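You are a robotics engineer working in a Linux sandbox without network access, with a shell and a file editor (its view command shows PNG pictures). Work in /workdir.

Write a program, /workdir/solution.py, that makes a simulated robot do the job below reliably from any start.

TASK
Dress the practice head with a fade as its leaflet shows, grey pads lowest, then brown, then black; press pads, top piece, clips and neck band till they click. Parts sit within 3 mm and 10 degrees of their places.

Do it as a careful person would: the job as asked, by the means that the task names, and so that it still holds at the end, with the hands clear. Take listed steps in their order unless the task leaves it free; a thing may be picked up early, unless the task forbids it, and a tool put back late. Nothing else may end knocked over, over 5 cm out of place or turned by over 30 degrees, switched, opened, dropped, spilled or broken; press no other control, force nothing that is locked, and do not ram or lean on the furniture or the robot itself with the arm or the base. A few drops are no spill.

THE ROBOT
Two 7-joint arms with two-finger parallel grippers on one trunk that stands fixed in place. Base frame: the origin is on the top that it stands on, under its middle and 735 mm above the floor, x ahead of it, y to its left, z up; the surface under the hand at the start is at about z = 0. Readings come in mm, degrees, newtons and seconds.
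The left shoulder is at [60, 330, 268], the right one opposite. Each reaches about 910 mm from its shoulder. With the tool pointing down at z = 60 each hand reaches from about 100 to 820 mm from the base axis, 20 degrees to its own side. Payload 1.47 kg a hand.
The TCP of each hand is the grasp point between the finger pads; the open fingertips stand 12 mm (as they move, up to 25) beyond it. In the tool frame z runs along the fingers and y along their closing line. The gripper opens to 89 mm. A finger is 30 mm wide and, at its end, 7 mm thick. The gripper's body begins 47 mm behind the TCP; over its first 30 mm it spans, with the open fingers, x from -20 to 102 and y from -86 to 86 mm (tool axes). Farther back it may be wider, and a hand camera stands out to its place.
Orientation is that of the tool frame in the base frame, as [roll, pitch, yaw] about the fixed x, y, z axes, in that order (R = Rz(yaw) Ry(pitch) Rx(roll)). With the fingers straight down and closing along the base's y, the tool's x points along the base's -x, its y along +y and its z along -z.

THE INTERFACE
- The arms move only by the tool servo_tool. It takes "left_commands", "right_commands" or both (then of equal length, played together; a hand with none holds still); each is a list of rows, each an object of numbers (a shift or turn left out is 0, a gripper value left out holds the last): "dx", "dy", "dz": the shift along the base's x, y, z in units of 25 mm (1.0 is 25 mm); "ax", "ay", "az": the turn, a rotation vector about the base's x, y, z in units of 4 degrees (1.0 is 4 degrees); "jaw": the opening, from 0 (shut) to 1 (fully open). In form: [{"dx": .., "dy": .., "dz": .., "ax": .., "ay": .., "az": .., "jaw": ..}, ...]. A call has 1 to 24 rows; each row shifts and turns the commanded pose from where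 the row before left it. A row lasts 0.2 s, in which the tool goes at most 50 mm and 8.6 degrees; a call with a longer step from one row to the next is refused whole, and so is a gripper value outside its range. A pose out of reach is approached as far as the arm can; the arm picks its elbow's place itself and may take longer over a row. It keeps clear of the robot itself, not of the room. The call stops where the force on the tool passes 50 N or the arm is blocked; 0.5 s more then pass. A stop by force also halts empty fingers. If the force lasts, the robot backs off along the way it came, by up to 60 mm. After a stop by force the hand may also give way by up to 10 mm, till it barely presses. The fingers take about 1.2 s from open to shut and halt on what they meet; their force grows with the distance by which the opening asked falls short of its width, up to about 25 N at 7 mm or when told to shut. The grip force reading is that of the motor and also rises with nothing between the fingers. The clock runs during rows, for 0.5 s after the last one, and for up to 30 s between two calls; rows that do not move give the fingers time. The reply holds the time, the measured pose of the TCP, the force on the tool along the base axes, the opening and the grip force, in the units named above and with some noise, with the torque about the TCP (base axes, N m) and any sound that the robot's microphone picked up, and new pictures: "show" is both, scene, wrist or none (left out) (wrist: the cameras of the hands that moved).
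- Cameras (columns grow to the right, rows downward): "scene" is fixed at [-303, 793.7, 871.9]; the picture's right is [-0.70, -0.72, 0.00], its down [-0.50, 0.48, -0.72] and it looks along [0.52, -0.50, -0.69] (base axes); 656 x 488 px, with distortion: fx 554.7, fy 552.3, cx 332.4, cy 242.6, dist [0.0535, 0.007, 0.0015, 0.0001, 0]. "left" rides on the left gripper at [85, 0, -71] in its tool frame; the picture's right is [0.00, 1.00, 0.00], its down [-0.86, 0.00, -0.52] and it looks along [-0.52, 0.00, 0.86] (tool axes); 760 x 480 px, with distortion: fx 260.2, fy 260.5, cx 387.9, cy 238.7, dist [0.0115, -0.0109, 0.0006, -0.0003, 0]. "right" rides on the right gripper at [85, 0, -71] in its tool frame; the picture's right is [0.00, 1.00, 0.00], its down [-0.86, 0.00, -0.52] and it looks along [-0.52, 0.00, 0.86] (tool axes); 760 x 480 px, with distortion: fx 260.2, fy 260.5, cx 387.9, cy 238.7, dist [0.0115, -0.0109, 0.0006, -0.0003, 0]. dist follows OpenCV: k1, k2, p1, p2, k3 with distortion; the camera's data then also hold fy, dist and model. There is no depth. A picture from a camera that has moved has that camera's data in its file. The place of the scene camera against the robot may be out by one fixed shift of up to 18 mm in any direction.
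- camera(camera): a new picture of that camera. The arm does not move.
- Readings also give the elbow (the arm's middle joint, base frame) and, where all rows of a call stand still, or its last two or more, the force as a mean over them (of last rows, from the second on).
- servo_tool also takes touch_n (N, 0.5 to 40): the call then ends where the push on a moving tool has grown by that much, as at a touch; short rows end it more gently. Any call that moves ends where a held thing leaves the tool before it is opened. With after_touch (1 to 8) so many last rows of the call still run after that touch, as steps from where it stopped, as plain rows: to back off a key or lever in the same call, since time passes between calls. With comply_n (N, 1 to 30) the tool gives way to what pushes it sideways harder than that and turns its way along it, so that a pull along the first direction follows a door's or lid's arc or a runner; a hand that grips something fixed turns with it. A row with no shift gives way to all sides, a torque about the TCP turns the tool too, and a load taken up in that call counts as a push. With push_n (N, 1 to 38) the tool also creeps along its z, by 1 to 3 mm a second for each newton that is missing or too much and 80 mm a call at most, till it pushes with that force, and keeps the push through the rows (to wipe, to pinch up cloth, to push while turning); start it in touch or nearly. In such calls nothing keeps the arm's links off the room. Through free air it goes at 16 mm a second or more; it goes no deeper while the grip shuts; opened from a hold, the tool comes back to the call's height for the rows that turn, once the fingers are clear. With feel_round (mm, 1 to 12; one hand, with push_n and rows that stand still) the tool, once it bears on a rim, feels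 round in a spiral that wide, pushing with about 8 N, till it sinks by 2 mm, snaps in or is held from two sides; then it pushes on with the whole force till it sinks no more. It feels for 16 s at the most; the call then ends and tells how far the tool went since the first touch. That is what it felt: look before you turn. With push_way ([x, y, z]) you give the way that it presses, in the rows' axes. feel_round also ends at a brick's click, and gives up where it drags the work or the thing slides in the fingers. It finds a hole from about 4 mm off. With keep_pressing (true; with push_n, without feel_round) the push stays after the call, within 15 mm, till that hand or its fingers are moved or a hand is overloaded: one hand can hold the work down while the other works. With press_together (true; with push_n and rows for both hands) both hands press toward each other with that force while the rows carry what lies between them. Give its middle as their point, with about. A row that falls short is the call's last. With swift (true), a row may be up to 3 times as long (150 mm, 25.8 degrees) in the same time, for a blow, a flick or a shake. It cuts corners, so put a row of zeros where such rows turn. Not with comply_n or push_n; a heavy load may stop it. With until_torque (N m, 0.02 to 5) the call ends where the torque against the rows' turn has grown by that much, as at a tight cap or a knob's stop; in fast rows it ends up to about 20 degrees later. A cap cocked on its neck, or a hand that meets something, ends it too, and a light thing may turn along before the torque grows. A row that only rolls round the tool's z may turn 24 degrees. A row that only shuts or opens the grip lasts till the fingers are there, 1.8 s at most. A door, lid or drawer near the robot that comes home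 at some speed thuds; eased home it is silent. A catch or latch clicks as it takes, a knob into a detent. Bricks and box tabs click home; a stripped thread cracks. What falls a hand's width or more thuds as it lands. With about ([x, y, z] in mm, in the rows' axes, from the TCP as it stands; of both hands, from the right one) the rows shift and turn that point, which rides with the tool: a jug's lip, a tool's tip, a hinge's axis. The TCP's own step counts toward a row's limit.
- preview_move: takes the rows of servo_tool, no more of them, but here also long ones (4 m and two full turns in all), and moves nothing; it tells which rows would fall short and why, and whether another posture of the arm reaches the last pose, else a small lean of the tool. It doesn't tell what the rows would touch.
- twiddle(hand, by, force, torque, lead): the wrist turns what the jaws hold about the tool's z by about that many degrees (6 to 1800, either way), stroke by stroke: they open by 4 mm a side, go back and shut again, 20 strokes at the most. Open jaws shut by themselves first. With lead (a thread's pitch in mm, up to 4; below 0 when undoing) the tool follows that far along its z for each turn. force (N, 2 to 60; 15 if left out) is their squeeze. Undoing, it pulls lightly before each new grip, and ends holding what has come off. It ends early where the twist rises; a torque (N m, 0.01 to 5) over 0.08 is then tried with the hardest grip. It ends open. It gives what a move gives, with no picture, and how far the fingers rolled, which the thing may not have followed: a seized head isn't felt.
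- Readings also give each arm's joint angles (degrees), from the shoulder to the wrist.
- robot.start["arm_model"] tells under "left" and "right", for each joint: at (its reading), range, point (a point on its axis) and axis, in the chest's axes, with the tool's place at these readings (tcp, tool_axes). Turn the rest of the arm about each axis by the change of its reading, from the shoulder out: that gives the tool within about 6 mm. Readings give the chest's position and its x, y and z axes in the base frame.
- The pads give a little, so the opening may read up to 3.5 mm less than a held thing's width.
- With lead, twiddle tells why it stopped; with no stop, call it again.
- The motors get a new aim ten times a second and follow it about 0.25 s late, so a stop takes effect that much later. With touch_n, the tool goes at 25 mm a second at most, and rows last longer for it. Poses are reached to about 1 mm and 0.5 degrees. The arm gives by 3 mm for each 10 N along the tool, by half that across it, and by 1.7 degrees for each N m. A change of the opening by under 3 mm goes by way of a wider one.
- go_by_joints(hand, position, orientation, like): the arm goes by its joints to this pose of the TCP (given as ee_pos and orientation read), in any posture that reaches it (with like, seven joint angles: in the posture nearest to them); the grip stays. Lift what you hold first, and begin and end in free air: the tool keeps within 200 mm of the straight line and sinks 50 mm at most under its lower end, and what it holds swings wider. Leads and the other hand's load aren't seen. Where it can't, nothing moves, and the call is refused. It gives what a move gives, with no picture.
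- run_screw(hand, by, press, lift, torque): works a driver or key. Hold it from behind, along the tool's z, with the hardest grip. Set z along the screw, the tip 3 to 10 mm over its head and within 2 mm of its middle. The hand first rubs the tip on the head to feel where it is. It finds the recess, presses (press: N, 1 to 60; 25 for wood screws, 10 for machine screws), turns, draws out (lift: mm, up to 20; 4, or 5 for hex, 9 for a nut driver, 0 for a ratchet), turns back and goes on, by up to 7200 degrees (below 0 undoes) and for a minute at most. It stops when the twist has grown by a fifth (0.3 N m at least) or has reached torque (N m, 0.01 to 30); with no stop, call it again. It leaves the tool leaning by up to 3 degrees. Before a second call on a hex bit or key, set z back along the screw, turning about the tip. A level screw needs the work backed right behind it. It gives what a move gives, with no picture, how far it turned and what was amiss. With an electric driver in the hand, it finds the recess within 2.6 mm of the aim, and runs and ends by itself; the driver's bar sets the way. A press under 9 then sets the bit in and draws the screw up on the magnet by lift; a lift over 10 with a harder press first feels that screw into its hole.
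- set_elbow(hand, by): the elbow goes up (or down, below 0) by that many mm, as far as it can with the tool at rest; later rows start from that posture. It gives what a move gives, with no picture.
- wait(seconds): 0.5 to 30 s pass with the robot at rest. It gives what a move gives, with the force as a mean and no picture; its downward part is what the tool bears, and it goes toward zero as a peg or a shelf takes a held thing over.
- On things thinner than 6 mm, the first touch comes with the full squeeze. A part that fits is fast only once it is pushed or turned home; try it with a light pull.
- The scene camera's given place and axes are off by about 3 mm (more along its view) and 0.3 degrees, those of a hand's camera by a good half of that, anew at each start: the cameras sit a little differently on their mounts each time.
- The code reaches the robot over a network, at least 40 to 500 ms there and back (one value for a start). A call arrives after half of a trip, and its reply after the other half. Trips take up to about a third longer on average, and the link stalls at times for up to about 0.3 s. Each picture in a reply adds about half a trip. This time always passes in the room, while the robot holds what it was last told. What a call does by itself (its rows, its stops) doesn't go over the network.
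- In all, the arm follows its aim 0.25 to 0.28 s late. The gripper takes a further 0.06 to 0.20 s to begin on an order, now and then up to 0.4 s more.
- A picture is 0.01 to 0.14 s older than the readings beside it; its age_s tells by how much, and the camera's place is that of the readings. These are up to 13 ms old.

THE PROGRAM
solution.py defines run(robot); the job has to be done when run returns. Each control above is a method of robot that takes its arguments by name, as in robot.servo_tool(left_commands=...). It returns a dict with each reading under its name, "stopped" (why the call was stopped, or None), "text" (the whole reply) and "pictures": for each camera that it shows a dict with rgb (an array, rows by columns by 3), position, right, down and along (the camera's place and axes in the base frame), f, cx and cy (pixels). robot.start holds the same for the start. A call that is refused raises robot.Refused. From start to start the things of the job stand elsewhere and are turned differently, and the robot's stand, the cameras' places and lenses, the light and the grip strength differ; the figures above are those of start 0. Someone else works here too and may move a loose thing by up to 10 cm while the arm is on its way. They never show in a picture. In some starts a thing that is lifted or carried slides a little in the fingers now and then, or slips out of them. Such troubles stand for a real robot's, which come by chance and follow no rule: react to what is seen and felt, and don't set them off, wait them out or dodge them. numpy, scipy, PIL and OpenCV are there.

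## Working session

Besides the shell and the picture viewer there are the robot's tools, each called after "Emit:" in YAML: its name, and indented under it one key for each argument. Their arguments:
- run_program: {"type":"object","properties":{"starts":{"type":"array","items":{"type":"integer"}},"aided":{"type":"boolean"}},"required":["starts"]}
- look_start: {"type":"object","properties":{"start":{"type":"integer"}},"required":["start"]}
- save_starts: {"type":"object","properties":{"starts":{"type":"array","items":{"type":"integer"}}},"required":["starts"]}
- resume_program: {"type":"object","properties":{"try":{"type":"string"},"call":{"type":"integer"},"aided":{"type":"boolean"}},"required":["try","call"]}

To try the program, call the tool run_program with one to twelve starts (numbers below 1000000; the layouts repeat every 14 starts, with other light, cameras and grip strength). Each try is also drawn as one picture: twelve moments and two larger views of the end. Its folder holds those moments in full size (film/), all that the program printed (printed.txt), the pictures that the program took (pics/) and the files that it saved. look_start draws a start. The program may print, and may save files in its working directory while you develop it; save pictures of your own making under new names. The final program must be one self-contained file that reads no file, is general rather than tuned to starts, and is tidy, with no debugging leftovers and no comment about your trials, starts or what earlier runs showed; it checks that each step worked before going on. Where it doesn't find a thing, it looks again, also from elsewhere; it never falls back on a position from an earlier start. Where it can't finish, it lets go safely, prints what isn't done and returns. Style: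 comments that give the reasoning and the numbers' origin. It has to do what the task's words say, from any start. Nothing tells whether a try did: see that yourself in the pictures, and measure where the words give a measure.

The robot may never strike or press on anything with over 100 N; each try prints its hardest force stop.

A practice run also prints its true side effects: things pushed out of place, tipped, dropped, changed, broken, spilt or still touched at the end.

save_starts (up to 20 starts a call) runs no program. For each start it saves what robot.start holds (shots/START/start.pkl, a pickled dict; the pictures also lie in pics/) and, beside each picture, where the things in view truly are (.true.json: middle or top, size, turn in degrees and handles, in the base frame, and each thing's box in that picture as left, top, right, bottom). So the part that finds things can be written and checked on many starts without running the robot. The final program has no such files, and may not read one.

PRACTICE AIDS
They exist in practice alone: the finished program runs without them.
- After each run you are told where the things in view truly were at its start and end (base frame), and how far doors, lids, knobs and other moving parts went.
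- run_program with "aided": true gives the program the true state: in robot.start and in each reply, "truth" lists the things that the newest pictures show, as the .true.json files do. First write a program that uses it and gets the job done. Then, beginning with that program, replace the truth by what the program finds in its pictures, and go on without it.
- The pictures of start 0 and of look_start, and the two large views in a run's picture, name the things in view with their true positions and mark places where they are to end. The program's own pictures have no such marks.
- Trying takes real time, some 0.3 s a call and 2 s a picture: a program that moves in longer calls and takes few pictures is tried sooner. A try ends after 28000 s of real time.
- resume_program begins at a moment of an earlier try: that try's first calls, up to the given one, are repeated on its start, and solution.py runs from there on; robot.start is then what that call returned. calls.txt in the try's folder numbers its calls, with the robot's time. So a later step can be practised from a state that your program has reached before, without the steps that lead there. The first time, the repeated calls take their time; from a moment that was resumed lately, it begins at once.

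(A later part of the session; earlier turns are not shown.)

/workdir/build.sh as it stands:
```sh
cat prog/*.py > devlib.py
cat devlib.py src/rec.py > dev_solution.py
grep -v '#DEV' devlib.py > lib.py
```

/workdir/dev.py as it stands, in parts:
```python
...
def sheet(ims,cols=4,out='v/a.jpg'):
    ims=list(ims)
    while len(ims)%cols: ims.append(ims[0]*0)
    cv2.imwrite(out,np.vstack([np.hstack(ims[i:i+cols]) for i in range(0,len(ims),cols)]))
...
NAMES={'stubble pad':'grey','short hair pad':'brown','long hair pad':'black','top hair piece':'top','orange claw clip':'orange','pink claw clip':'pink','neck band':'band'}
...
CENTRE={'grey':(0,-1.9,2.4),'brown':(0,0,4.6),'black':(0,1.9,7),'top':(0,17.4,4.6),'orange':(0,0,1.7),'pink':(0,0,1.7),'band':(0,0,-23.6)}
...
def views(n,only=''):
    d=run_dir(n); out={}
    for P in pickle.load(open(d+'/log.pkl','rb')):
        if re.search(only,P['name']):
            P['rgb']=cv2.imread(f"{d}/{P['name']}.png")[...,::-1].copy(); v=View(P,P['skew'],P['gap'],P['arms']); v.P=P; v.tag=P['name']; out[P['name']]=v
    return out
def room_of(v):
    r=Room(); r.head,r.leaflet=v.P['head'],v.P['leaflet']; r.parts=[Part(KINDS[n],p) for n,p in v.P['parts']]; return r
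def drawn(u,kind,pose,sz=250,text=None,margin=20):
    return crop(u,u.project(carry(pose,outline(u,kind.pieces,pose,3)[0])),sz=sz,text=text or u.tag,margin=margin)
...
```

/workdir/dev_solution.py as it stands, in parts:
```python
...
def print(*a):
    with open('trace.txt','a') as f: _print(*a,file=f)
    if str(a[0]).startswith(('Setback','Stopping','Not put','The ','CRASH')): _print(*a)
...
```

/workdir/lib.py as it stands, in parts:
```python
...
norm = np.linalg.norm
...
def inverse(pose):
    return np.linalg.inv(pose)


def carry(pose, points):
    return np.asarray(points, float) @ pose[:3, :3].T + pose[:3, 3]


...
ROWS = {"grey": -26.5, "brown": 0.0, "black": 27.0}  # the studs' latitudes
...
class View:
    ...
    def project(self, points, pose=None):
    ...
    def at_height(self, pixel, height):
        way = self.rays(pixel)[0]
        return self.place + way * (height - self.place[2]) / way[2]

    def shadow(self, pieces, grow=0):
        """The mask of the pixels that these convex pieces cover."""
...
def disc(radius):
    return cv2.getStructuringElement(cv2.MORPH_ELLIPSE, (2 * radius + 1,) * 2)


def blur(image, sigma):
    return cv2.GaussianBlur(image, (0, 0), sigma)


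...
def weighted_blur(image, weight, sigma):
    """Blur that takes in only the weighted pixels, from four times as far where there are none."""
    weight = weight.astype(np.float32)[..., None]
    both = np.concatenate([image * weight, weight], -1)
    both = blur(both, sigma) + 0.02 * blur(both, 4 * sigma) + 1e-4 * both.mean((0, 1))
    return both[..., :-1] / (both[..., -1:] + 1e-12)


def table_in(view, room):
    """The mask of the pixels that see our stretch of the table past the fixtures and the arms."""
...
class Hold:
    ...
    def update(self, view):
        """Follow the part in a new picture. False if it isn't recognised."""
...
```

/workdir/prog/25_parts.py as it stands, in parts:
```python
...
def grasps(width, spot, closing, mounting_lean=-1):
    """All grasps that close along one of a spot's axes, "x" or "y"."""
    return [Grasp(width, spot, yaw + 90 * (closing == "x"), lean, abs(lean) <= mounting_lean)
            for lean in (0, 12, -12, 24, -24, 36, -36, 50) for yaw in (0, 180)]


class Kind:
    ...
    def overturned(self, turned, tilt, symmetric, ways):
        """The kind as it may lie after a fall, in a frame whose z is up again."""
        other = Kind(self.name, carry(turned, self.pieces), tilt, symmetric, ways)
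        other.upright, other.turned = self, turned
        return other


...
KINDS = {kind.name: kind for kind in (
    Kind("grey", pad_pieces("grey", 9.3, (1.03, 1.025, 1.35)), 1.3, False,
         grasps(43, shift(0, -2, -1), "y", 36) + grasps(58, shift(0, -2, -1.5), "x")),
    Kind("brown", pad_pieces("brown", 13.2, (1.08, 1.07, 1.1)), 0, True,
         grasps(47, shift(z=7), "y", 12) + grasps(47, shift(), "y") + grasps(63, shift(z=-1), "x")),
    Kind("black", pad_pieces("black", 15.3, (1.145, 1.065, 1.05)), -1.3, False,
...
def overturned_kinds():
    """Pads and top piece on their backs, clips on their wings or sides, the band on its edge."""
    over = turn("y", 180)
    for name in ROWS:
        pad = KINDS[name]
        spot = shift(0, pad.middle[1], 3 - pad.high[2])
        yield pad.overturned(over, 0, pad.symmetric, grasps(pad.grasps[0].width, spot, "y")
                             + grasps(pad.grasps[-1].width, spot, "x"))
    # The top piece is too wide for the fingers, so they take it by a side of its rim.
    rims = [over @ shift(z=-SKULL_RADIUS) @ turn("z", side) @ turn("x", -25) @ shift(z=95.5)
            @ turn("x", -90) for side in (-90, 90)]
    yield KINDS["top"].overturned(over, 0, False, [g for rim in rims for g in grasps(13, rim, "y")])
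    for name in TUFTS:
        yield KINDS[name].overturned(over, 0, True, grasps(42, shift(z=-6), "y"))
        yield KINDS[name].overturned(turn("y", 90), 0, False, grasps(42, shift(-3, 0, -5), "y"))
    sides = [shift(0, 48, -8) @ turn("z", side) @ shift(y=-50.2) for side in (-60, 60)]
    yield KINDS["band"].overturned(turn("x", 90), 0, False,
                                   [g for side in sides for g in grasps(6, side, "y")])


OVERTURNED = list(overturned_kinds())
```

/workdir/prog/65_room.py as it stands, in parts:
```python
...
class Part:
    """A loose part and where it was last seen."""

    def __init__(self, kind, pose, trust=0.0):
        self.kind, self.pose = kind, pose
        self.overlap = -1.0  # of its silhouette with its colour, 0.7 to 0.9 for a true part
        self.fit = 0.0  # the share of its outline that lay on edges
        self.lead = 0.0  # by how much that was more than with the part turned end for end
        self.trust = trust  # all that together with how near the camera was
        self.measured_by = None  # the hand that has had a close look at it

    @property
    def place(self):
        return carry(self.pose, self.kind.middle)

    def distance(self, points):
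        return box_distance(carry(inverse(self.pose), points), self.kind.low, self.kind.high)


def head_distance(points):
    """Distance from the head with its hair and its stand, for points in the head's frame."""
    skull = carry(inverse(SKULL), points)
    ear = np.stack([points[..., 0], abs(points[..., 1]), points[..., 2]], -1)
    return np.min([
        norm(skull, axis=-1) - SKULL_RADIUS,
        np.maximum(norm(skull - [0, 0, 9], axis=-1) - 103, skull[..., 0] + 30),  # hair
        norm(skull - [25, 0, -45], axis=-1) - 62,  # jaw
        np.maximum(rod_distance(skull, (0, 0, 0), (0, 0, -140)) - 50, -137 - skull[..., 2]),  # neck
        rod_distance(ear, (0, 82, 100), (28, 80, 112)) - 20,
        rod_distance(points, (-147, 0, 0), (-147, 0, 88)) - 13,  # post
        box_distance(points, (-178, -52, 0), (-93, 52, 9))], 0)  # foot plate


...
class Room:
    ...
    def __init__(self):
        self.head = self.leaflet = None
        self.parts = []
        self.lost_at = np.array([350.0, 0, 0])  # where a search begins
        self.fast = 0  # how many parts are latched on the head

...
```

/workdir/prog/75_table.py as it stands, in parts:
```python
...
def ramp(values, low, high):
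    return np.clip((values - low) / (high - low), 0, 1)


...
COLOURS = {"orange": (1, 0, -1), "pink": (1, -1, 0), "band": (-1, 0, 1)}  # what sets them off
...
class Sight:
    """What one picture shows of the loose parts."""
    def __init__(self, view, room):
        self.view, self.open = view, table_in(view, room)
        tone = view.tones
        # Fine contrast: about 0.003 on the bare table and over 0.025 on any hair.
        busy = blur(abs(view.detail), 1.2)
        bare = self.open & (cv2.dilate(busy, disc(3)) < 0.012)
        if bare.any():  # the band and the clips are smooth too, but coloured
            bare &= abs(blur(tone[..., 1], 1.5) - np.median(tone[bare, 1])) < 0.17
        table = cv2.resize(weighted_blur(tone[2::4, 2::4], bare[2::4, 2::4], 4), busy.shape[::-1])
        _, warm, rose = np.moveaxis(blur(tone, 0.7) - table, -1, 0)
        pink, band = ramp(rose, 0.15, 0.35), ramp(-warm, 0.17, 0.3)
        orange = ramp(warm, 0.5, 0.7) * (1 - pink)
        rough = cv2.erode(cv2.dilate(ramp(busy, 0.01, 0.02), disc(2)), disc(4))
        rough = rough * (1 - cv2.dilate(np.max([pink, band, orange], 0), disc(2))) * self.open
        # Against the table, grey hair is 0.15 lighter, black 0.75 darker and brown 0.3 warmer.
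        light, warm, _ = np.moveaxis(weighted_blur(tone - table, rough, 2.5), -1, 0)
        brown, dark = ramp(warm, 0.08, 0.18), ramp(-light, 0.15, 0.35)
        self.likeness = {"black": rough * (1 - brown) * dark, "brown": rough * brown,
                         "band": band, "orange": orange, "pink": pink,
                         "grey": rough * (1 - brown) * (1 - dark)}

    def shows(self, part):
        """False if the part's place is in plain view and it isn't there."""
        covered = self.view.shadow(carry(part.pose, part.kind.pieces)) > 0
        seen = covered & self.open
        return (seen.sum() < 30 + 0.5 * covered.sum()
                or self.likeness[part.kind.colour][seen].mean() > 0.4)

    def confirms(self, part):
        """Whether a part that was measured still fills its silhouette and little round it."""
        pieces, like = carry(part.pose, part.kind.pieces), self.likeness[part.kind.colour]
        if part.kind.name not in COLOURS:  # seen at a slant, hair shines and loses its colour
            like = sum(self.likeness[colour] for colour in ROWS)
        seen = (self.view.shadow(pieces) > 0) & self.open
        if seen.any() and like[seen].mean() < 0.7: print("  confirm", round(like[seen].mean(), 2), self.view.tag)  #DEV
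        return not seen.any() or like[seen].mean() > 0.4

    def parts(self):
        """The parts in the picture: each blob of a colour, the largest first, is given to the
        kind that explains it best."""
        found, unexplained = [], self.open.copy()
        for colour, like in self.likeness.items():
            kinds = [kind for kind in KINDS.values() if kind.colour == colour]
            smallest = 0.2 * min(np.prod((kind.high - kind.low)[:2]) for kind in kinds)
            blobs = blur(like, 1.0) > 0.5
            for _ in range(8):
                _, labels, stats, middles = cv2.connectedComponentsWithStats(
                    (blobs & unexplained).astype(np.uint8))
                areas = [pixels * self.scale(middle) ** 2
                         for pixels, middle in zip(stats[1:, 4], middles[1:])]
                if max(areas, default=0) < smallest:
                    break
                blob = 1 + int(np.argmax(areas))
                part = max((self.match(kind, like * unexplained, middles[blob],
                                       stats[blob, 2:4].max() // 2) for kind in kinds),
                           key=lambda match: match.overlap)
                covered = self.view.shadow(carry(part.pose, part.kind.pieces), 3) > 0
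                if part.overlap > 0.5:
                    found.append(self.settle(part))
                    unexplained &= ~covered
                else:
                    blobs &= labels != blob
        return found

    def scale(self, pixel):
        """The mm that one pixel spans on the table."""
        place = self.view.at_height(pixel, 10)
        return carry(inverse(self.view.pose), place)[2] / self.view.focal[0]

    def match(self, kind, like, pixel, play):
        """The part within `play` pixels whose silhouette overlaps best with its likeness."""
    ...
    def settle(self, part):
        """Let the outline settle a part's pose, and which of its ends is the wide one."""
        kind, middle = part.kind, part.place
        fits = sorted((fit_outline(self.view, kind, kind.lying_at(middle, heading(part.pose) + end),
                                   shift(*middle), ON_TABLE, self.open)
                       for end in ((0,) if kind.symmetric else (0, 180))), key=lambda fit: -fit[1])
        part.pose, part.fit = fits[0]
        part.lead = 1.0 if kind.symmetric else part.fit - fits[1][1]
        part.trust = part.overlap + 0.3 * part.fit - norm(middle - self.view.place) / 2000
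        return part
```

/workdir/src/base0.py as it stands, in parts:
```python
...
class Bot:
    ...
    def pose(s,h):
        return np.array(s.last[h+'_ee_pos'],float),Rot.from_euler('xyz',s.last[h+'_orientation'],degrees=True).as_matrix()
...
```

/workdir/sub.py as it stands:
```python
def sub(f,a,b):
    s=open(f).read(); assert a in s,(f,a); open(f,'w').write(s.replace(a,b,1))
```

View /workdir/v/a.jpg

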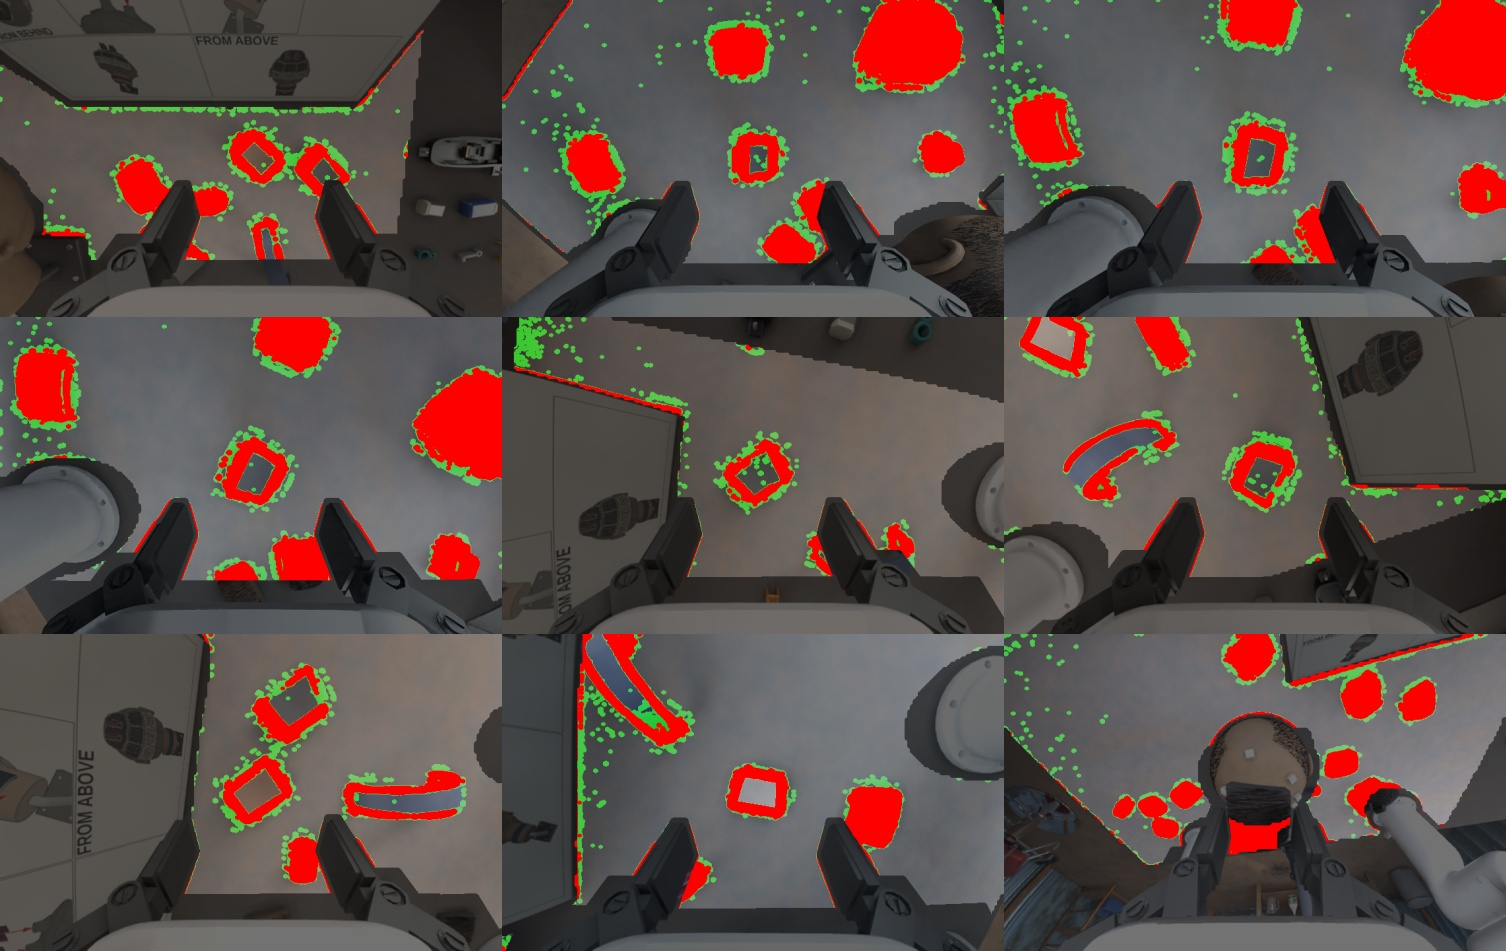

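```bash
cd /workdir && cat > t.py <<'E'
from dev import *
R={}
for r in ('14.0','14.2','12.6'):
  for n,v in views(r,'_run|measure|calib').items():
    if v.P['hold']: continue
    T=[t for t in v.P['truth'] or [] if t['name'] in NAMES and t.get('tilt',0)>170 and 'pad' in t['name']]
    if not T: continue
    op=table_in(v,room_of(v)); busy=blur(abs(v.detail),1.2); b=cv2.dilate(busy,disc(3)); tone=v.tones
    calm=cv2.erode((op&(b<1.7*np.median(b[op]))).astype(np.uint8),disc(1))
    c,lab,stats,mid=cv2.connectedComponentsWithStats(calm,connectivity=4)
    sc=lambda p:carry(inverse(v.pose),v.at_height(p,10))[2]/v.focal[0]
    area=np.array([s[4]*sc(m)**2 for s,m in zip(stats,mid)]); isl=(area<9000); isl[0]=False
    bare=op&(b<.012)&~(cv2.dilate(isl[lab].astype(np.uint8),disc(3))>0)
    table=cv2.resize(weighted_blur(tone[2::4,2::4],bare[2::4,2::4],4),busy.shape[::-1]); d=tone-table
    got=set()
    for t in T:
        u=np.round(v.project(np.array(t['centre'])+[0,0,2])).astype(int)
        if 0<=u[0]<760 and 0<=u[1]<480 and op[u[1],u[0]]:
            w=lab[max(u[1]-4,0):u[1]+5,max(u[0]-4,0):u[0]+5]; l=w.max(); got.add(l)
            print(r,n,NAMES[t['name']],'d %d'%norm(t['centre']-v.place),'area %d'%area[l] if l else 'none',d[u[1]-3:u[1]+4,u[0]-3:u[0]+4].mean((0,1)),'others',np.sort(area[isl&(area>100)]).round())
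E
python t.py | sort -k3,3 -k5,5n | cut -c1-130
```

```text
14.2 155_run black d 201 area 1155 [-0.22 -0.13  0.01] others [1156.]
14.2 158_run black d 201 area 1168 [-0.23 -0.13  0.01] others [ 454. 1168.]
14.0 152_run black d 203 area 954 [-0.13 -0.08  0.01] others [954.]
14.0 155_run black d 203 area 1093 [-0.16 -0.1   0.  ] others [1093. 1143.]
14.0 199_run black d 210 area 1359 [-0.16 -0.12  0.01] others [1309. 1359. 2163.]
14.0 202_run black d 237 area 943 [-0.18 -0.12  0.  ] others [ 516.  944. 1104. 1295.]
14.2 161_measure black d 247 area 1518 [-0.14 -0.08  0.  ] others [1323. 1518.]
14.2 152_run black d 260 area 821 [-0.24 -0.12 -0.  ] others [821.]
14.0 149_run black d 262 area 941 [-0.24 -0.13 -0.  ] others [ 841.  942. 1066.]
14.0 196_run black d 282 area 804 [-0.2  -0.13  0.01] others [ 611.  805. 1071.]
14.0 211_calibrate black d 610 area 308 [-0.23 -0.14  0.  ] others [159. 308.]
14.0 209_calibrate black d 632 area 231 [-0.27 -0.13  0.  ] others [201. 232. 507.]
14.0 222_calibrate black d 651 none [-0.24 -0.13  0.  ] others [ 391. 4455.]
14.0 213_calibrate black d 708 none [-0.34 -0.12  0.  ] others [ 561. 1455.]
14.0 199_run brown d 202 area 1309 [0.02 0.26 0.03] others [1309. 1359. 2163.]
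14.0 202_run brown d 202 area 1294 [0.03 0.27 0.03] others [ 516.  944. 1104. 1295.]
14.0 196_run brown d 262 area 1071 [-0.03  0.27  0.03] others [ 611.  805. 1071.]
14.0 211_calibrate brown d 541 area 286860 [0.05 0.11 0.01] others [159. 308.]
14.0 209_calibrate brown d 572 area 506 [-0.    0.26  0.04] others [201. 232. 507.]
14.0 220_calibrate brown d 576 area 298 [0.1  0.25 0.03] others [137. 215. 299.]
14.0 222_calibrate brown d 592 area 3 [-0.02  0.27  0.03] others [ 391. 4455.]
14.0 213_calibrate brown d 634 none [-0.08  0.23  0.03] others [ 561. 1455.]
14.0 113_run grey d 198 area 964 [0.49 0.03 0.  ] others [964.]
14.2 110_run grey d 198 area 958 [0.5  0.03 0.  ] others [ 959. 1555.]
14.0 110_run grey d 199 area 1008 [ 0.51  0.03 -0.  ] others [ 106. 1008.]
14.2 113_run grey d 199 area 956 [0.48 0.03 0.  ] others [ 150.  956. 1277. 4335.]
14.0 106_run grey d 259 area 774 [ 0.44  0.03 -0.  ] others [775.]
14.2 107_run grey d 259 area 711 [0.46 0.04 0.  ] others [ 712. 1202. 3902.]
14.0 202_run grey d 292 area 1104 [0.44 0.02 0.  ] others [ 516.  944. 1104. 1295.]
14.0 155_run grey d 325 area 1142 [0.44 0.03 0.  ] others [1093. 1143.]
14.0 222_calibrate grey d 494 area 390 [0.44 0.01 0.  ] others [ 391. 4455.]
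14.0 218_calibrate grey d 500 area 331 [ 0.43  0.03 -0.  ] others [331.]
14.0 209_calibrate grey d 526 area 201 [ 0.4   0.02 -0.  ] others [201. 232. 507.]
14.0 220_calibrate grey d 530 area 215 [ 0.4   0.03 -0.  ] others [137. 215. 299.]
14.0 211_calibrate grey d 546 none [ 0.37  0.03 -0.  ] others [159. 308.]
14.0 213_calibrate grey d 572 none [ 0.36  0.04 -0.  ] others [ 561. 1455.]
```

```bash
cd /workdir && python - <<'E'
from sub import sub
f='prog/75_table.py'
sub(f,'''        self.view, self.open = view, table_in(view, room)
        tone = view.tones
        # Fine contrast: about 0.003 on the bare table and over 0.025 on any hair.
        busy = blur(abs(view.detail), 1.2)
        bare = self.open & (cv2.dilate(busy, disc(3)) < 0.012)
''','''        self.view, self.open = view, table_in(view, room)
        self.kinds = [*KINDS.values(), *(kind for kind in OVERTURNED if kind.name in room.fallen)]
        tone = view.tones
        # Fine contrast: about 0.003 on the bare table and over 0.025 on any hair.
        busy = blur(abs(view.detail), 1.2)
        islands = self.islands(cv2.dilate(busy, disc(4)))
        bare = self.open & (cv2.dilate(busy + islands, disc(3)) < 0.012)
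''')
sub(f,'''        rough = cv2.erode(cv2.dilate(ramp(busy, 0.01, 0.02), disc(2)), disc(4))
        rough = rough * (1 - cv2.dilate(np.max([pink, band, orange], 0), disc(2))) * self.open
        # Against the table, grey hair is 0.15 lighter, black 0.75 darker and brown 0.3 warmer.
        light, warm, _ = np.moveaxis(weighted_blur(tone - table, rough, 2.5), -1, 0)
        brown, dark = ramp(warm, 0.08, 0.18), ramp(-light, 0.15, 0.35)
        self.likeness = {"black": rough * (1 - brown) * dark, "brown": rough * brown,
                         "band": band, "orange": orange, "pink": pink,
                         "grey": rough * (1 - brown) * (1 - dark)}
''','''        plain = (1 - cv2.dilate(np.max([pink, band, orange], 0), disc(2))) * self.open
        edged = cv2.dilate(ramp(busy, 0.01, 0.02), disc(2))
        rough = cv2.erode(edged, disc(4)) * plain
        # An overturned piece of hair shows its smooth back as an island, and its sides round it.
        backs = cv2.erode(np.maximum(edged, cv2.dilate(islands, disc(10))), disc(4))
        backs *= cv2.dilate(islands, disc(16)) * plain
        # Against the table, a grey back is 0.45 lighter, a brown one 0.26 warmer and a black one
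        # 0.12 cooler.
        light, warm, _ = np.moveaxis(weighted_blur(tone - table, islands, 2.5), -1, 0)
        self.likeness = {"grey back": backs * ramp(light, 0.2, 0.3),
                         "brown back": backs * ramp(warm, 0.1, 0.18),
                         "black back": backs * ramp(-warm, 0.03, 0.06)}
        # Likewise grey hair is 0.15 lighter, black 0.75 darker and brown 0.3 warmer.
        light, warm, _ = np.moveaxis(weighted_blur(tone - table, rough, 2.5), -1, 0)
        brown, dark = ramp(warm, 0.08, 0.18), ramp(-light, 0.15, 0.35)
        self.likeness.update(black=rough * (1 - brown) * dark, brown=rough * brown, band=band,
                             orange=orange, pink=pink, grey=rough * (1 - brown) * (1 - dark))

    def islands(self, busy):
        """The mask of the smooth patches that edges cut off from the table. The top piece, the
        largest part, covers some 10000 square mm."""
        calm = self.open & (busy < 1.7 * np.median(np.r_[busy[self.open], 0]))
        _, labels, areas, _ = self.blobs(calm)
        return ((100 < areas) & (areas < 11000)).astype(np.float32)[labels]

    def blobs(self, mask):
        """A mask's patches: their spans in pixels, labels, areas on the table and middles."""
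        _, labels, stats, middles = cv2.connectedComponentsWithStats(mask.astype(np.uint8))
        areas = [0] + [size * self.scale(at) ** 2 for size, at in zip(stats[1:, 4], middles[1:])]
        return stats[:, 2:4].max(1), labels, np.array(areas), middles
''')
sub(f,'''            kinds = [kind for kind in KINDS.values() if kind.colour == colour]
            smallest = 0.2 * min(np.prod((kind.high - kind.low)[:2]) for kind in kinds)
            blobs = blur(like, 1.0) > 0.5
            for _ in range(8):
                _, labels, stats, middles = cv2.connectedComponentsWithStats(
                    (blobs & unexplained).astype(np.uint8))
                areas = [pixels * self.scale(middle) ** 2
                         for pixels, middle in zip(stats[1:, 4], middles[1:])]
                if max(areas, default=0) < smallest:
                    break
                blob = 1 + int(np.argmax(areas))
                part = max((self.match(kind, like * unexplained, middles[blob],
                                       stats[blob, 2:4].max() // 2) for kind in kinds),
                           key=lambda match: match.overlap)
                covered = self.view.shadow(carry(part.pose, part.kind.pieces), 3) > 0
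                if part.overlap > 0.5:
                    found.append(self.settle(part))
                    unexplained &= ~covered
                else:
                    blobs &= labels != blob
''','''            kinds = [kind for kind in self.kinds if kind.colour == colour]
            untried = blur(like, 1.0) > 0.5
            for _ in range(8 * bool(kinds)):
                spans, labels, areas, middles = self.blobs(untried & unexplained)
                blob = areas.argmax()
                if areas[blob] < 0.2 * min(np.prod((kind.high - kind.low)[:2]) for kind in kinds):
                    break
                matches = [self.match(kind, like * unexplained, middles[blob], spans[blob] // 2)
                           for kind in kinds]
                least = max(0.5, max(match.overlap for match in matches) - 0.1)
                matches = [self.settle(match) for match in matches if match.overlap > least]
                if matches:
                    found.append(max(matches, key=lambda match: match.trust))
                    found[-1].rivals = matches  #DEV
                    unexplained &= self.view.shadow(found[-1].pieces, 3) == 0
                else:
                    untried &= labels != blob
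''')
sub(f,"self.view.shadow(carry(part.pose, part.kind.pieces)) > 0","self.view.shadow(part.pieces) > 0")
sub(f,'''        pieces, like = carry(part.pose, part.kind.pieces), self.likeness[part.kind.colour]
        if part.kind.name not in COLOURS:  # seen at a slant, hair shines and loses its colour
            like = sum(self.likeness[colour] for colour in ROWS)
        seen = (self.view.shadow(pieces) > 0) & self.open
''','''        like = self.likeness[part.kind.colour]
        if part.kind.name not in COLOURS:  # seen at a slant, hair shines and loses its colour
            like = np.maximum(like, sum(self.likeness[colour] for colour in ROWS))
        seen = (self.view.shadow(part.pieces) > 0) & self.open
''')
f='prog/65_room.py'
sub(f,'''    def distance(self, points):
        return box''','''    @property
    def pieces(self):
        return carry(self.pose, self.kind.pieces)

    def distance(self, points):
        return box''')
sub(f,'''        self.fast = 0''','''        self.fallen = set()  # the names of the kinds that may lie overturned
        self.fast = 0''')
f='prog/25_parts.py'
sub(f,'''        other.upright, other.turned = self, turned
''','''        other.upright, other.turned = self, turned
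        other.colour += " back" * (self.colour in ROWS)
''')
sub(f,'grasps(13, rim','grasps(20, rim'); sub(f,'grasps(6, side','grasps(7, side')
E
sh build.sh
cat >> dev.py <<'E'
def tkind(t):
    n=NAMES[t['name']]; a=t.get('tilt',0)
    if a<30: return KINDS[n]
    K=[k for k in OVERTURNED if k.name==n and abs(np.degrees(np.arccos(k.turned[2,2]))-a)<25]
    return K[0] if K else None
def kname(k): return k.name+{1:'',0:'/side',-1:'/over'}[round(k.turned[2,2])] if k else 'odd'
def judge(p,truth):
    c=carry(p.pose@p.kind.turned,CENTRE[p.kind.name]); T=[t for t in truth if t['name'] in NAMES]
    if not T: return None,999,0
    t=min(T,key=lambda t:norm((t['centre']-c)[:2])); return tkind(t),norm((t['centre']-c)[:2]),t
E
cat > t_all.py <<'E'
from dev import *
import sys
ims=[]; n_ok=collections.Counter(); tt=[]
for r in sys.argv[2:]:
  for n,v in views(r,sys.argv[1]).items():
    if v.P['hold'] or not v.P['truth'] or v.P['head'] is None: continue
    room=room_of(v); room.fallen=set(KINDS); t0=time.time(); P=Sight(v,room).parts(); tt.append(time.time()-t0)
    for p in P:
        k,e,t=judge(p,v.P['truth']); d=norm(p.place-v.place); ob=np.degrees(np.arccos(v.place[2]/norm(p.place*[1,1,0]-v.place)))
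        if d>380: continue
        ok=k is p.kind and e<8
        n_ok[kname(p.kind),ok]+=1
        if not ok or k.upright is not k: print(r,n,kname(p.kind),'' if ok else 'BAD '+kname(k),'e %.1f d %d ob %d'%(e,d,ob),' '.join('%s %.2f/%.2f/%.2f'%(kname(m.kind),m.overlap,m.fit,m.lead) for m in p.rivals))
        if not ok: ims.append(drawn(v,p.kind,p.pose,text=r+n[:6]+kname(p.kind)))
print(sorted(n_ok.items()),np.mean(tt))
if ims: sheet(ims[:18],6)
E
python t_all.py '_run|measure' 13.0 14.0 14.2 | cut -c1-170
```

```text
Traceback (most recent call last):
  File "/workdir/t_all.py", line 13, in <module>
    if not ok or k.upright is not k: print(r,n,kname(p.kind),'' if ok else 'BAD '+kname(k),'e %.1f d %d ob %d'%(e,d,ob),' '.join('%s %.2f/%.2f/%.2f'%(kname(m.kind),m.overlap,m.fit,m.lead) for m in p.rivals))
                                                                                                                                                                                                     ^^^^^^^^
AttributeError: 'Part' object has no attribute 'rivals'
```

```bash
cd /workdir && sed -i '1s/from lib import/from devlib import/' dev.py && python t_all.py '_run|measure' 13.0 14.0 14.2 | cut -c1-170
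```

```text
13.0 054_run pink/side  e 1.7 d 259 ob 9 pink 0.68/0.59/1.00 pink/over 0.69/0.55/1.00 pink/side 0.76/0.91/0.65
13.0 057_run pink/side  e 1.6 d 199 ob 8 pink/side 0.81/0.77/0.48
13.0 060_run pink/side  e 1.4 d 200 ob 9 pink/side 0.84/0.76/0.47
13.0 063_measure pink/side  e 1.3 d 288 ob 40 pink 0.56/0.50/1.00 pink/over 0.53/0.41/1.00 pink/side 0.52/0.91/0.43
13.0 097_run band/side  e 0.3 d 263 ob 8 band/side 0.79/0.82/0.77
13.0 097_run pink/side  e 1.3 d 341 ob 38 pink/side 0.87/0.85/0.47
13.0 101_run band/side  e 2.9 d 204 ob 9 band/side 0.76/0.73/0.69
13.0 105_run band/side  e 0.5 d 203 ob 8 band/side 0.79/0.79/0.76
13.0 109_measure band/side  e 1.9 d 241 ob 31 band/side 0.86/0.79/0.76
14.0 106_run grey/over  e 1.0 d 259 ob 9 grey/over 0.74/0.96/0.37
14.0 110_run grey/over  e 1.4 d 199 ob 8 grey/over 0.80/0.91/0.32
14.0 113_run grey/over  e 0.4 d 199 ob 9 grey/over 0.82/0.96/0.40
14.0 149_run black/over  e 0.8 d 263 ob 8 black/over 0.85/0.52/0.06
14.0 152_run black/over  e 0.8 d 204 ob 8 black/over 0.84/0.53/0.26
14.0 155_run grey/over  e 1.3 d 326 ob 50 grey/over 0.82/0.74/0.05
14.0 155_run black/over  e 1.6 d 204 ob 8 black/over 0.83/0.33/0.05
14.0 161_measure black BAD top e 31.4 d 332 ob 52 black 0.62/0.35/0.12
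14.0 196_run brown/over  e 1.2 d 262 ob 8 brown/over 0.78/0.59/1.00
14.0 196_run black/over  e 1.9 d 284 ob 23 black/over 0.86/0.65/0.13
14.0 199_run brown/over  e 1.0 d 202 ob 8 brown/over 0.82/0.70/1.00
14.0 199_run black/over  e 1.6 d 212 ob 19 black/over 0.86/0.40/0.07
14.0 202_run grey/over  e 2.3 d 294 ob 45 grey/over 0.85/0.91/0.37
14.0 202_run brown/over  e 1.1 d 202 ob 8 brown/over 0.80/0.71/1.00
14.0 202_run black/over  e 3.6 d 240 ob 32 black/over 0.85/0.67/0.20
14.0 202_run brown BAD brown e 9.3 d 262 ob 38 brown 0.70/0.41/1.00
14.2 074_measure black BAD black e 14.4 d 317 ob 50 black 0.80/0.43/0.07
14.2 107_run grey/over  e 1.8 d 259 ob 9 grey/over 0.75/0.95/0.33
14.2 110_run grey/over  e 1.8 d 198 ob 8 grey/over 0.79/0.86/0.31
14.2 113_run grey/over  e 2.4 d 199 ob 9 grey/over 0.84/0.68/0.36
14.2 119_measure brown BAD brown e 10.2 d 276 ob 43 brown 0.69/0.20/1.00
14.2 152_run black/over  e 0.9 d 261 ob 8 black/over 0.73/0.72/0.12
14.2 155_run black/over  e 0.3 d 202 ob 8 black/over 0.77/0.68/0.12
14.2 158_run black/over  e 1.6 d 203 ob 8 black/over 0.74/0.72/0.17
14.2 158_run top BAD top e 8.3 d 313 ob 49 black 0.68/0.38/0.02 top 0.77/0.31/0.14
14.2 161_measure black/over  e 1.2 d 248 ob 35 black/over 0.86/0.44/0.19
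[(('band', np.True_), 12), (('band/side', np.True_), 4), (('black', False), 2), (('black', np.True_), 24), (('black/over', np.True_), 10), (('brown', np.False_), 2), (('b
```

```bash
cd /workdir && sed -i 's/if not ok or k.upright is not k:/if (not ok and (k is not p.kind or d<260)) or k.upright is not k or k.name in TUFTS:/; s/ok=k is p.kind and e<8/ok=bool(k is p.kind and e<8)/' t_all.py && (python t_all.py 'pick_up|measure|search' 12.6 12.4 > /tmp/a.txt 2>&1 & python t_all.py 'measure|search' 11.0 11.2 11.3 13.0 > /tmp/b.txt 2>&1; wait); cat /tmp/a.txt /tmp/b.txt | sed 's/orange/o/g; s/pink/p/g; s#/1.00##g' | cut -c1-130
```

```text
12.6 034_pick_up p  e 4.3 d 292 ob 47 p 0.85/0.89
12.6 037_pick_up p  e 5.1 d 263 ob 55 p 0.66/0.81 p/over 0.60/0.39 p/side 0.56/0.31/0.12
12.6 047_pick_up o  e 1.3 d 165 ob 30 o 0.90/0.85 o/side 0.81/0.57/0.30
12.6 047_pick_up p  e 2.6 d 238 ob 51 p 0.82/0.86
12.6 050_pick_up o  e 1.3 d 126 ob 41 o 0.86/0.82 o/side 0.77/0.50/0.26
12.4 028_pick_up o  e 2.7 d 269 ob 48 o 0.66/0.80 o/over 0.63/0.59
12.4 031_pick_up o  e 3.1 d 242 ob 57 o 0.62/0.78 o/over 0.54/0.40
[(('band', True), 2), (('black', False), 1), (('black', True), 2), (('grey', True), 2), (('o', True), 4), (('p', True), 3), (('top
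11.0 056_measure o  e 2.3 d 229 ob 30 o 0.75/0.77 o/over 0.70/0.44
11.0 084_measure black/over BAD odd e 15.5 d 288 ob 46 black/over 0.51/0.14/0.01
11.0 152_measure o  e 2.8 d 236 ob 31 o 0.57/0.91 o/over 0.55/0.58
11.0 207_measure o  e 1.3 d 222 ob 28 o 0.85/0.88 o/side 0.79/0.54/0.30
11.0 207_measure p  e 1.2 d 237 ob 34 p 0.86/0.89 p/side 0.82/0.64/0.30
11.0 288_measure p  e 0.5 d 232 ob 32 p 0.90/0.84
11.0 341_measure o  e 1.6 d 199 ob 8 o 0.69/0.97 o/over 0.68/0.76
11.0 363_measure p  e 0.9 d 198 ob 8 p 0.75/0.96 p/over 0.76/0.75
11.2 058_measure p  e 2.0 d 239 ob 34 p 0.87/0.91 p/side 0.81/0.53/0.28
11.2 194_measure p  e 0.6 d 243 ob 35 p 0.87/0.89
11.2 222_measure black BAD top e 30.8 d 286 ob 45 black 0.62/0.57/0.26
11.2 222_measure grey BAD top e 31.3 d 329 ob 51 grey 0.62/0.45/0.16
11.2 253_measure p  e 2.5 d 322 ob 51 p 0.56/0.71 p/over 0.54/0.50
11.2 279_measure black BAD top e 34.6 d 250 ob 36 black 0.71/0.40/0.06
11.2 279_measure grey BAD top e 45.2 d 293 ob 45 grey 0.52/0.18/0.10
11.2 299_measure p  e 3.1 d 239 ob 34 p 0.76/0.76 p/over 0.72/0.59
11.2 324_measure o  e 1.9 d 251 ob 33 o 0.79/0.87
11.2 352_measure black BAD p e 123.4 d 330 ob 51 black 0.72/0.58/0.04
11.2 352_measure black BAD p e 92.7 d 274 ob 41 black 0.72/0.53/0.08
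11.2 352_measure o  e 0.6 d 199 ob 9 o 0.80/0.85 o/over 0.73/0.63
11.2 365_measure black BAD p e 104.4 d 335 ob 51 black 0.64/0.55/0.01
11.2 365_measure o  e 0.6 d 199 ob 8 o 0.81/0.81 o/over 0.76/0.67
11.2 376_measure black BAD p e 116.0 d 319 ob 49 black 0.69/0.56/0.04
11.2 376_measure black BAD odd e 90.4 d 269 ob 40 black 0.69/0.58/0.10
11.2 376_measure o  e 0.4 d 199 ob 8 o 0.76/0.82 o/over 0.72/0.64
11.2 400_measure p  e 1.1 d 198 ob 42 p 0.75/0.92 p/over 0.66/0.49
11.2 409_measure p  e 1.4 d 200 ob 43 p 0.87/0.93 p/side 0.78/0.57/0.20
11.2 419_measure p  e 2.1 d 199 ob 43 p 0.86/0.91
11.2 429_measure p  e 1.8 d 199 ob 43 p 0.86/0.92 p/side 0.79/0.65/0.25
11.2 438_measure band BAD band e 8.8 d 218 ob 49 band 0.52/0.24
11.2 438_measure p  e 0.9 d 199 ob 43 p 0.79/0.85 p/over 0.69/0.61
11.2 447_measure p  e 1.1 d 199 ob 43 p 0.67/0.76 p/over 0.66/0.54
11.2 456_measure p  e 1.6 d 200 ob 43 p 0.88/0.91
11.3 027_measure black BAD black e 13.7 d 247 ob 36 black 0.50/0.34/0.00
11.3 096_measure grey BAD brown e 18.2 d 301 ob 47 grey 0.57/0.22/0.04
11.3 096_measure grey BAD black e 26.5 d 339 ob 53 grey 0.65/0.32/0.01
11.3 139_measure o  e 1.7 d 243 ob 36 o 0.89/0.89 o/side 0.81/0.55/0.22
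11.3 139_measure p  e 1.6 d 238 ob 35 p 0.86/0.80 p/side 0.77/0.33/0.02
11.3 164_search o  e 3.7 d 287 ob 36 o 0.85/0.87
11.3 164_search p  e 4.8 d 352 ob 48 p 0.77/0.81 p/over 0.68/0.44
11.3 172_measure o  e 1.6 d 283 ob 45 o 0.89/0.88 o/side 0.81/0.54/0.21
11.3 239_measure black BAD top e 35.5 d 318 ob 50 black 0.54/0.22/0.04
13.0 023_measure o  e 3.3 d 283 ob 43 o 0.86/0.75
13.0 023_measure p  e 0.4 d 203 ob 9 p 0.77/0.79 p/over 0.77/0.71
13.0 063_measure o  e 0.3 d 250 ob 30 o 0.78/0.89 o/over 0.71/0.45
13.0 063_measure p/side  e 1.3 d 288 ob 40 p 0.56/0.50 p/over 0.53/0.41 p/side 0.52/0.91/0.43
13.0 109_measure band/side  e 1.9 d 241 ob 31 band/side 0.86/0.79/0.76
13.0 109_measure o  e 0.3 d 203 ob 9 o 0.67/0.96 o/over 0.67/0.78
[(('band', False), 1), (('band', True), 8), (('band/side', True), 1), (('black', False), 12), (('black', True), 28), (('black/over
```

```bash
cd /workdir && sed -i "s/if v.P\['hold'\] or not/if v.P['gap']<25 or (v.P['hold'] and r[:2]!='12') or not/" t_all.py && python t_all.py '069|095|078|087|107' 12.6 | sed 's/orange/o/g; s/pink/p/g; s#/1.00##g' | cut -c1-130; cat > t.py <<'E'
from dev import *
ims=[]
for r,n in [('11.2','352_measure'),('11.2','376_measure'),('11.2','279_measure'),('11.2','222_measure')]:
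    v=views(r,n)[n]; S=Sight(v,room_of(v)); im=(255*(v.rgb[...,::-1]/255)**.7*(.6+.4*S.open[...,None])).astype(np.uint8).copy()
    for p in S.parts():
        c,_=cv2.findContours(v.shadow(p.pieces,1),cv2.RETR_LIST,cv2.CHAIN_APPROX_NONE); cv2.drawContours(im,c,-1,(0,255,0),1); cv2.putText(im,p.kind.name,tuple(v.project(p.place).astype(int).tolist()),0,.5,(0,255,255))
    ims.append(im)
sheet(ims,2)
E
python t.py
```

```text
12.6 078_pick_up top BAD p e 7.6 d 156 ob 37 top 0.79/0.34/0.04
12.6 087_pick_up o/over  e 0.4 d 138 ob 27 o 0.63/0.44 o/over 0.68/0.78
12.6 095_pick_up o/over  e 1.4 d 161 ob 30 o/over 0.92/0.87
12.6 107_pick_up black BAD top e 32.7 d 172 ob 26 black 0.70/0.38/0.05 top 0.61/0.08/0.04
12.6 107_pick_up band/side  e 1.4 d 249 ob 51 band 0.66/0.47 band/side 0.75/0.96/0.93
[(('band/side', True), 1), (('black', False), 2), (('black', True), 5), (('brown', True), 1), (('grey', True), 4), (('o/over', Tru
```

View /workdir/v/a.jpg

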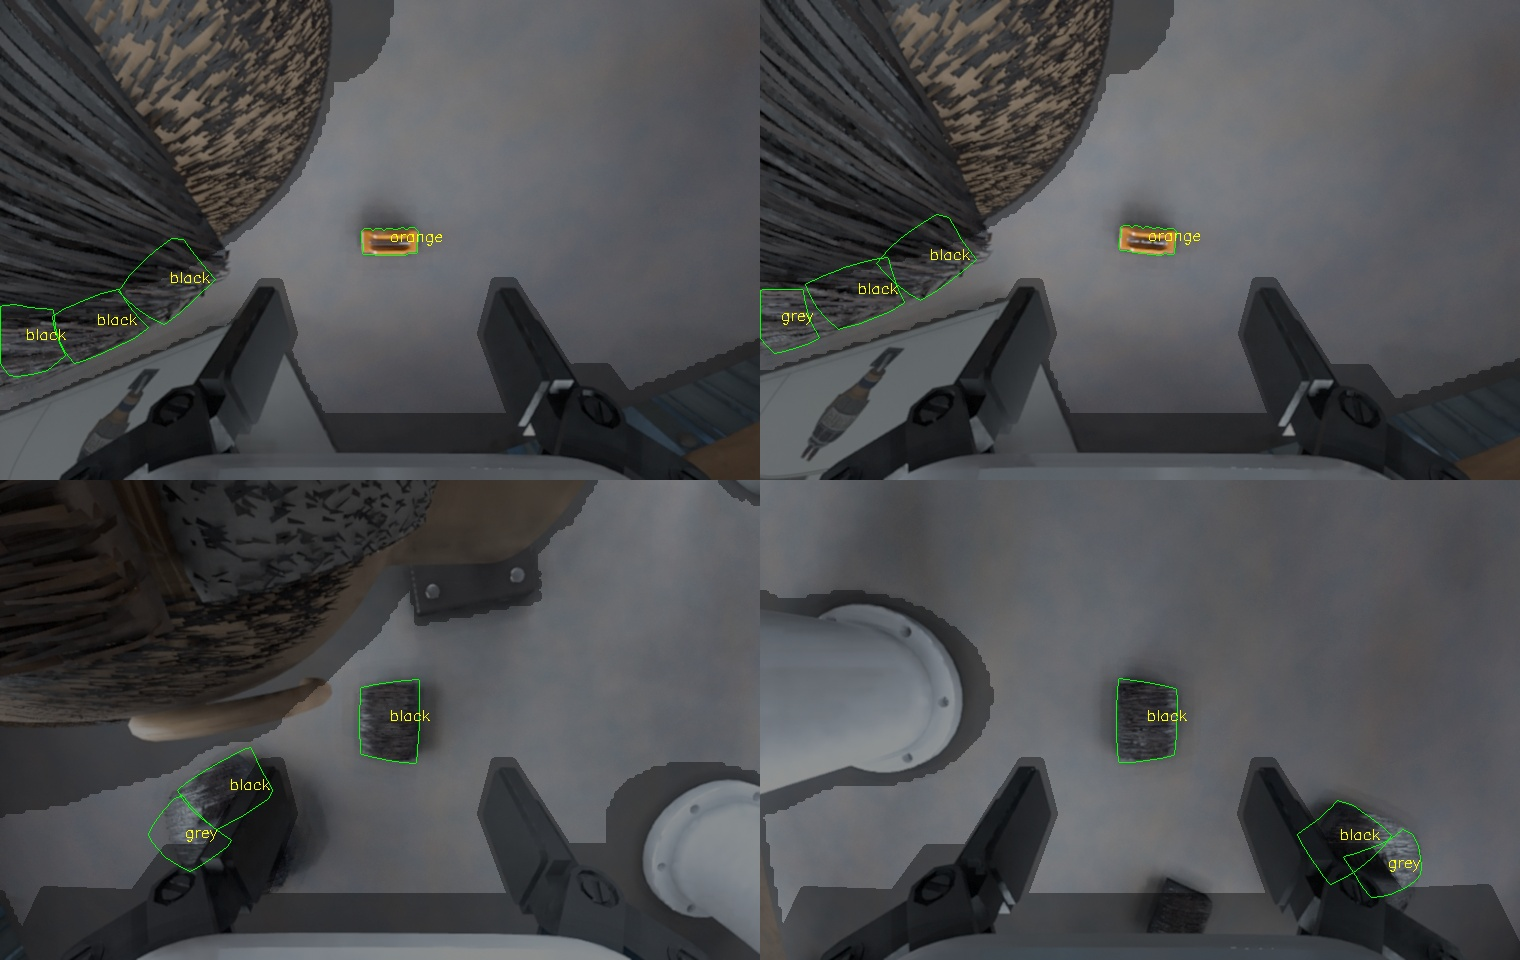

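```bash
cd /workdir && python - <<'E'
from sub import sub
sub('prog/65_room.py','''skull[..., 0] + 30),  # hair
''','''skull[..., 0] + 30),  # pads
        np.maximum(norm(skull, axis=-1) - 103, 76 - skull @ [-0.26, 0, 0.97]),  # top piece
''')
sub('prog/75_table.py','''        part.trust = part.overlap + 0.3 * part.fit - norm(middle - self.view.place) / 2000
''','''        around = self.view.shadow(part.pieces, 5)
        hidden = 1 - (around & self.open).sum() / (around.sum() + 1)
        part.trust = (part.overlap + 0.4 * part.fit - 0.5 * hidden
                      - norm(middle - self.view.place) / 2000)
''')
sub('prog/65_room.py',"all that together with how near the camera was","all that, together with how near and how fully it was seen")
E
sh build.sh; grep -n -B3 -A2 "left the tool\|thud" runs/011_start3/trace.txt | cut -c1-220 | head -30
cat > t.py <<'E'
from dev import *
ims=[]; seen=set()
for r in ('11.2','11.0'):
    V=views(r,'pick_up|set_on|mount')
    for n,v in V.items():
        h=v.P['hold']
        if h and 'set_on' in n and (h[0],) not in seen:
            seen.add((h[0],)); b=V[h[3]]
            for u in (b,v): ims.append(cv2.resize((255*(u.rgb[130:430,235:535,::-1]/255)**.6).astype(np.uint8),(250,250),interpolation=cv2.INTER_AREA))
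sheet(ims,6)
E
python t.py
```

```text
29-grey right direct lean 12 merit -38 [ 400.  -430.     7.9] t 298.8
30-  seen [ 400.6 -429.7    7.9] -45 ov 0.85 fit 0.83 lead 0.22 moved 1 0 ERR [0.2 0.4] -0
31-grey right direct lean 12 merit -31 [ 400.6 -429.7    7.9] t 303.8
32:    # 150 go_by_joints heard: thud | stopped (right hand): the held thing left the tool; the commanded pose is now the measured one
33-Setback: the grey pad slipped out of the fingers.
34-grey left direct lean 24 merit -31 [422.2 280.4   7.9] t 120.6
--
52-brown left direct lean 0 merit -21 [ 193.8 -105.6   10.1] t 462.2
53-  seen [ 193.2 -103.3   10.1] 91 ov 0.85 fit 0.63 lead 1.00 moved 2 1 ERR [0.7 0.8] 0
54-brown left direct lean 0 merit -14 [ 193.2 -103.3   10.1] t 468.0
55:    # 228 servo_tool stopped in row 6 (left hand): the held thing left the tool; the commanded pose is now the measured one
56-Setback: the brown pad slipped out of the fingers.
57-brown right direct lean 0 merit -22 [271.7 245.6  10.1] t 362.0
--
89-    push 12.1 9.5N fast 5 [-0.6 -1. ] [-1.   0.4]
90-    push 12.0 13.4N fast 5 [-0.6 -1.2] [-0.   0.2]
91-    push 12.0 18.2N fast 5 [-0.6 -1.5] [0.4 1. ]
92:    # 341 servo_tool heard: thud | stopped in row 2 (right hand): the held thing left the tool; the commanded pose is now the measured one
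93-   home 6.0
94-Stopping: no snap.
```

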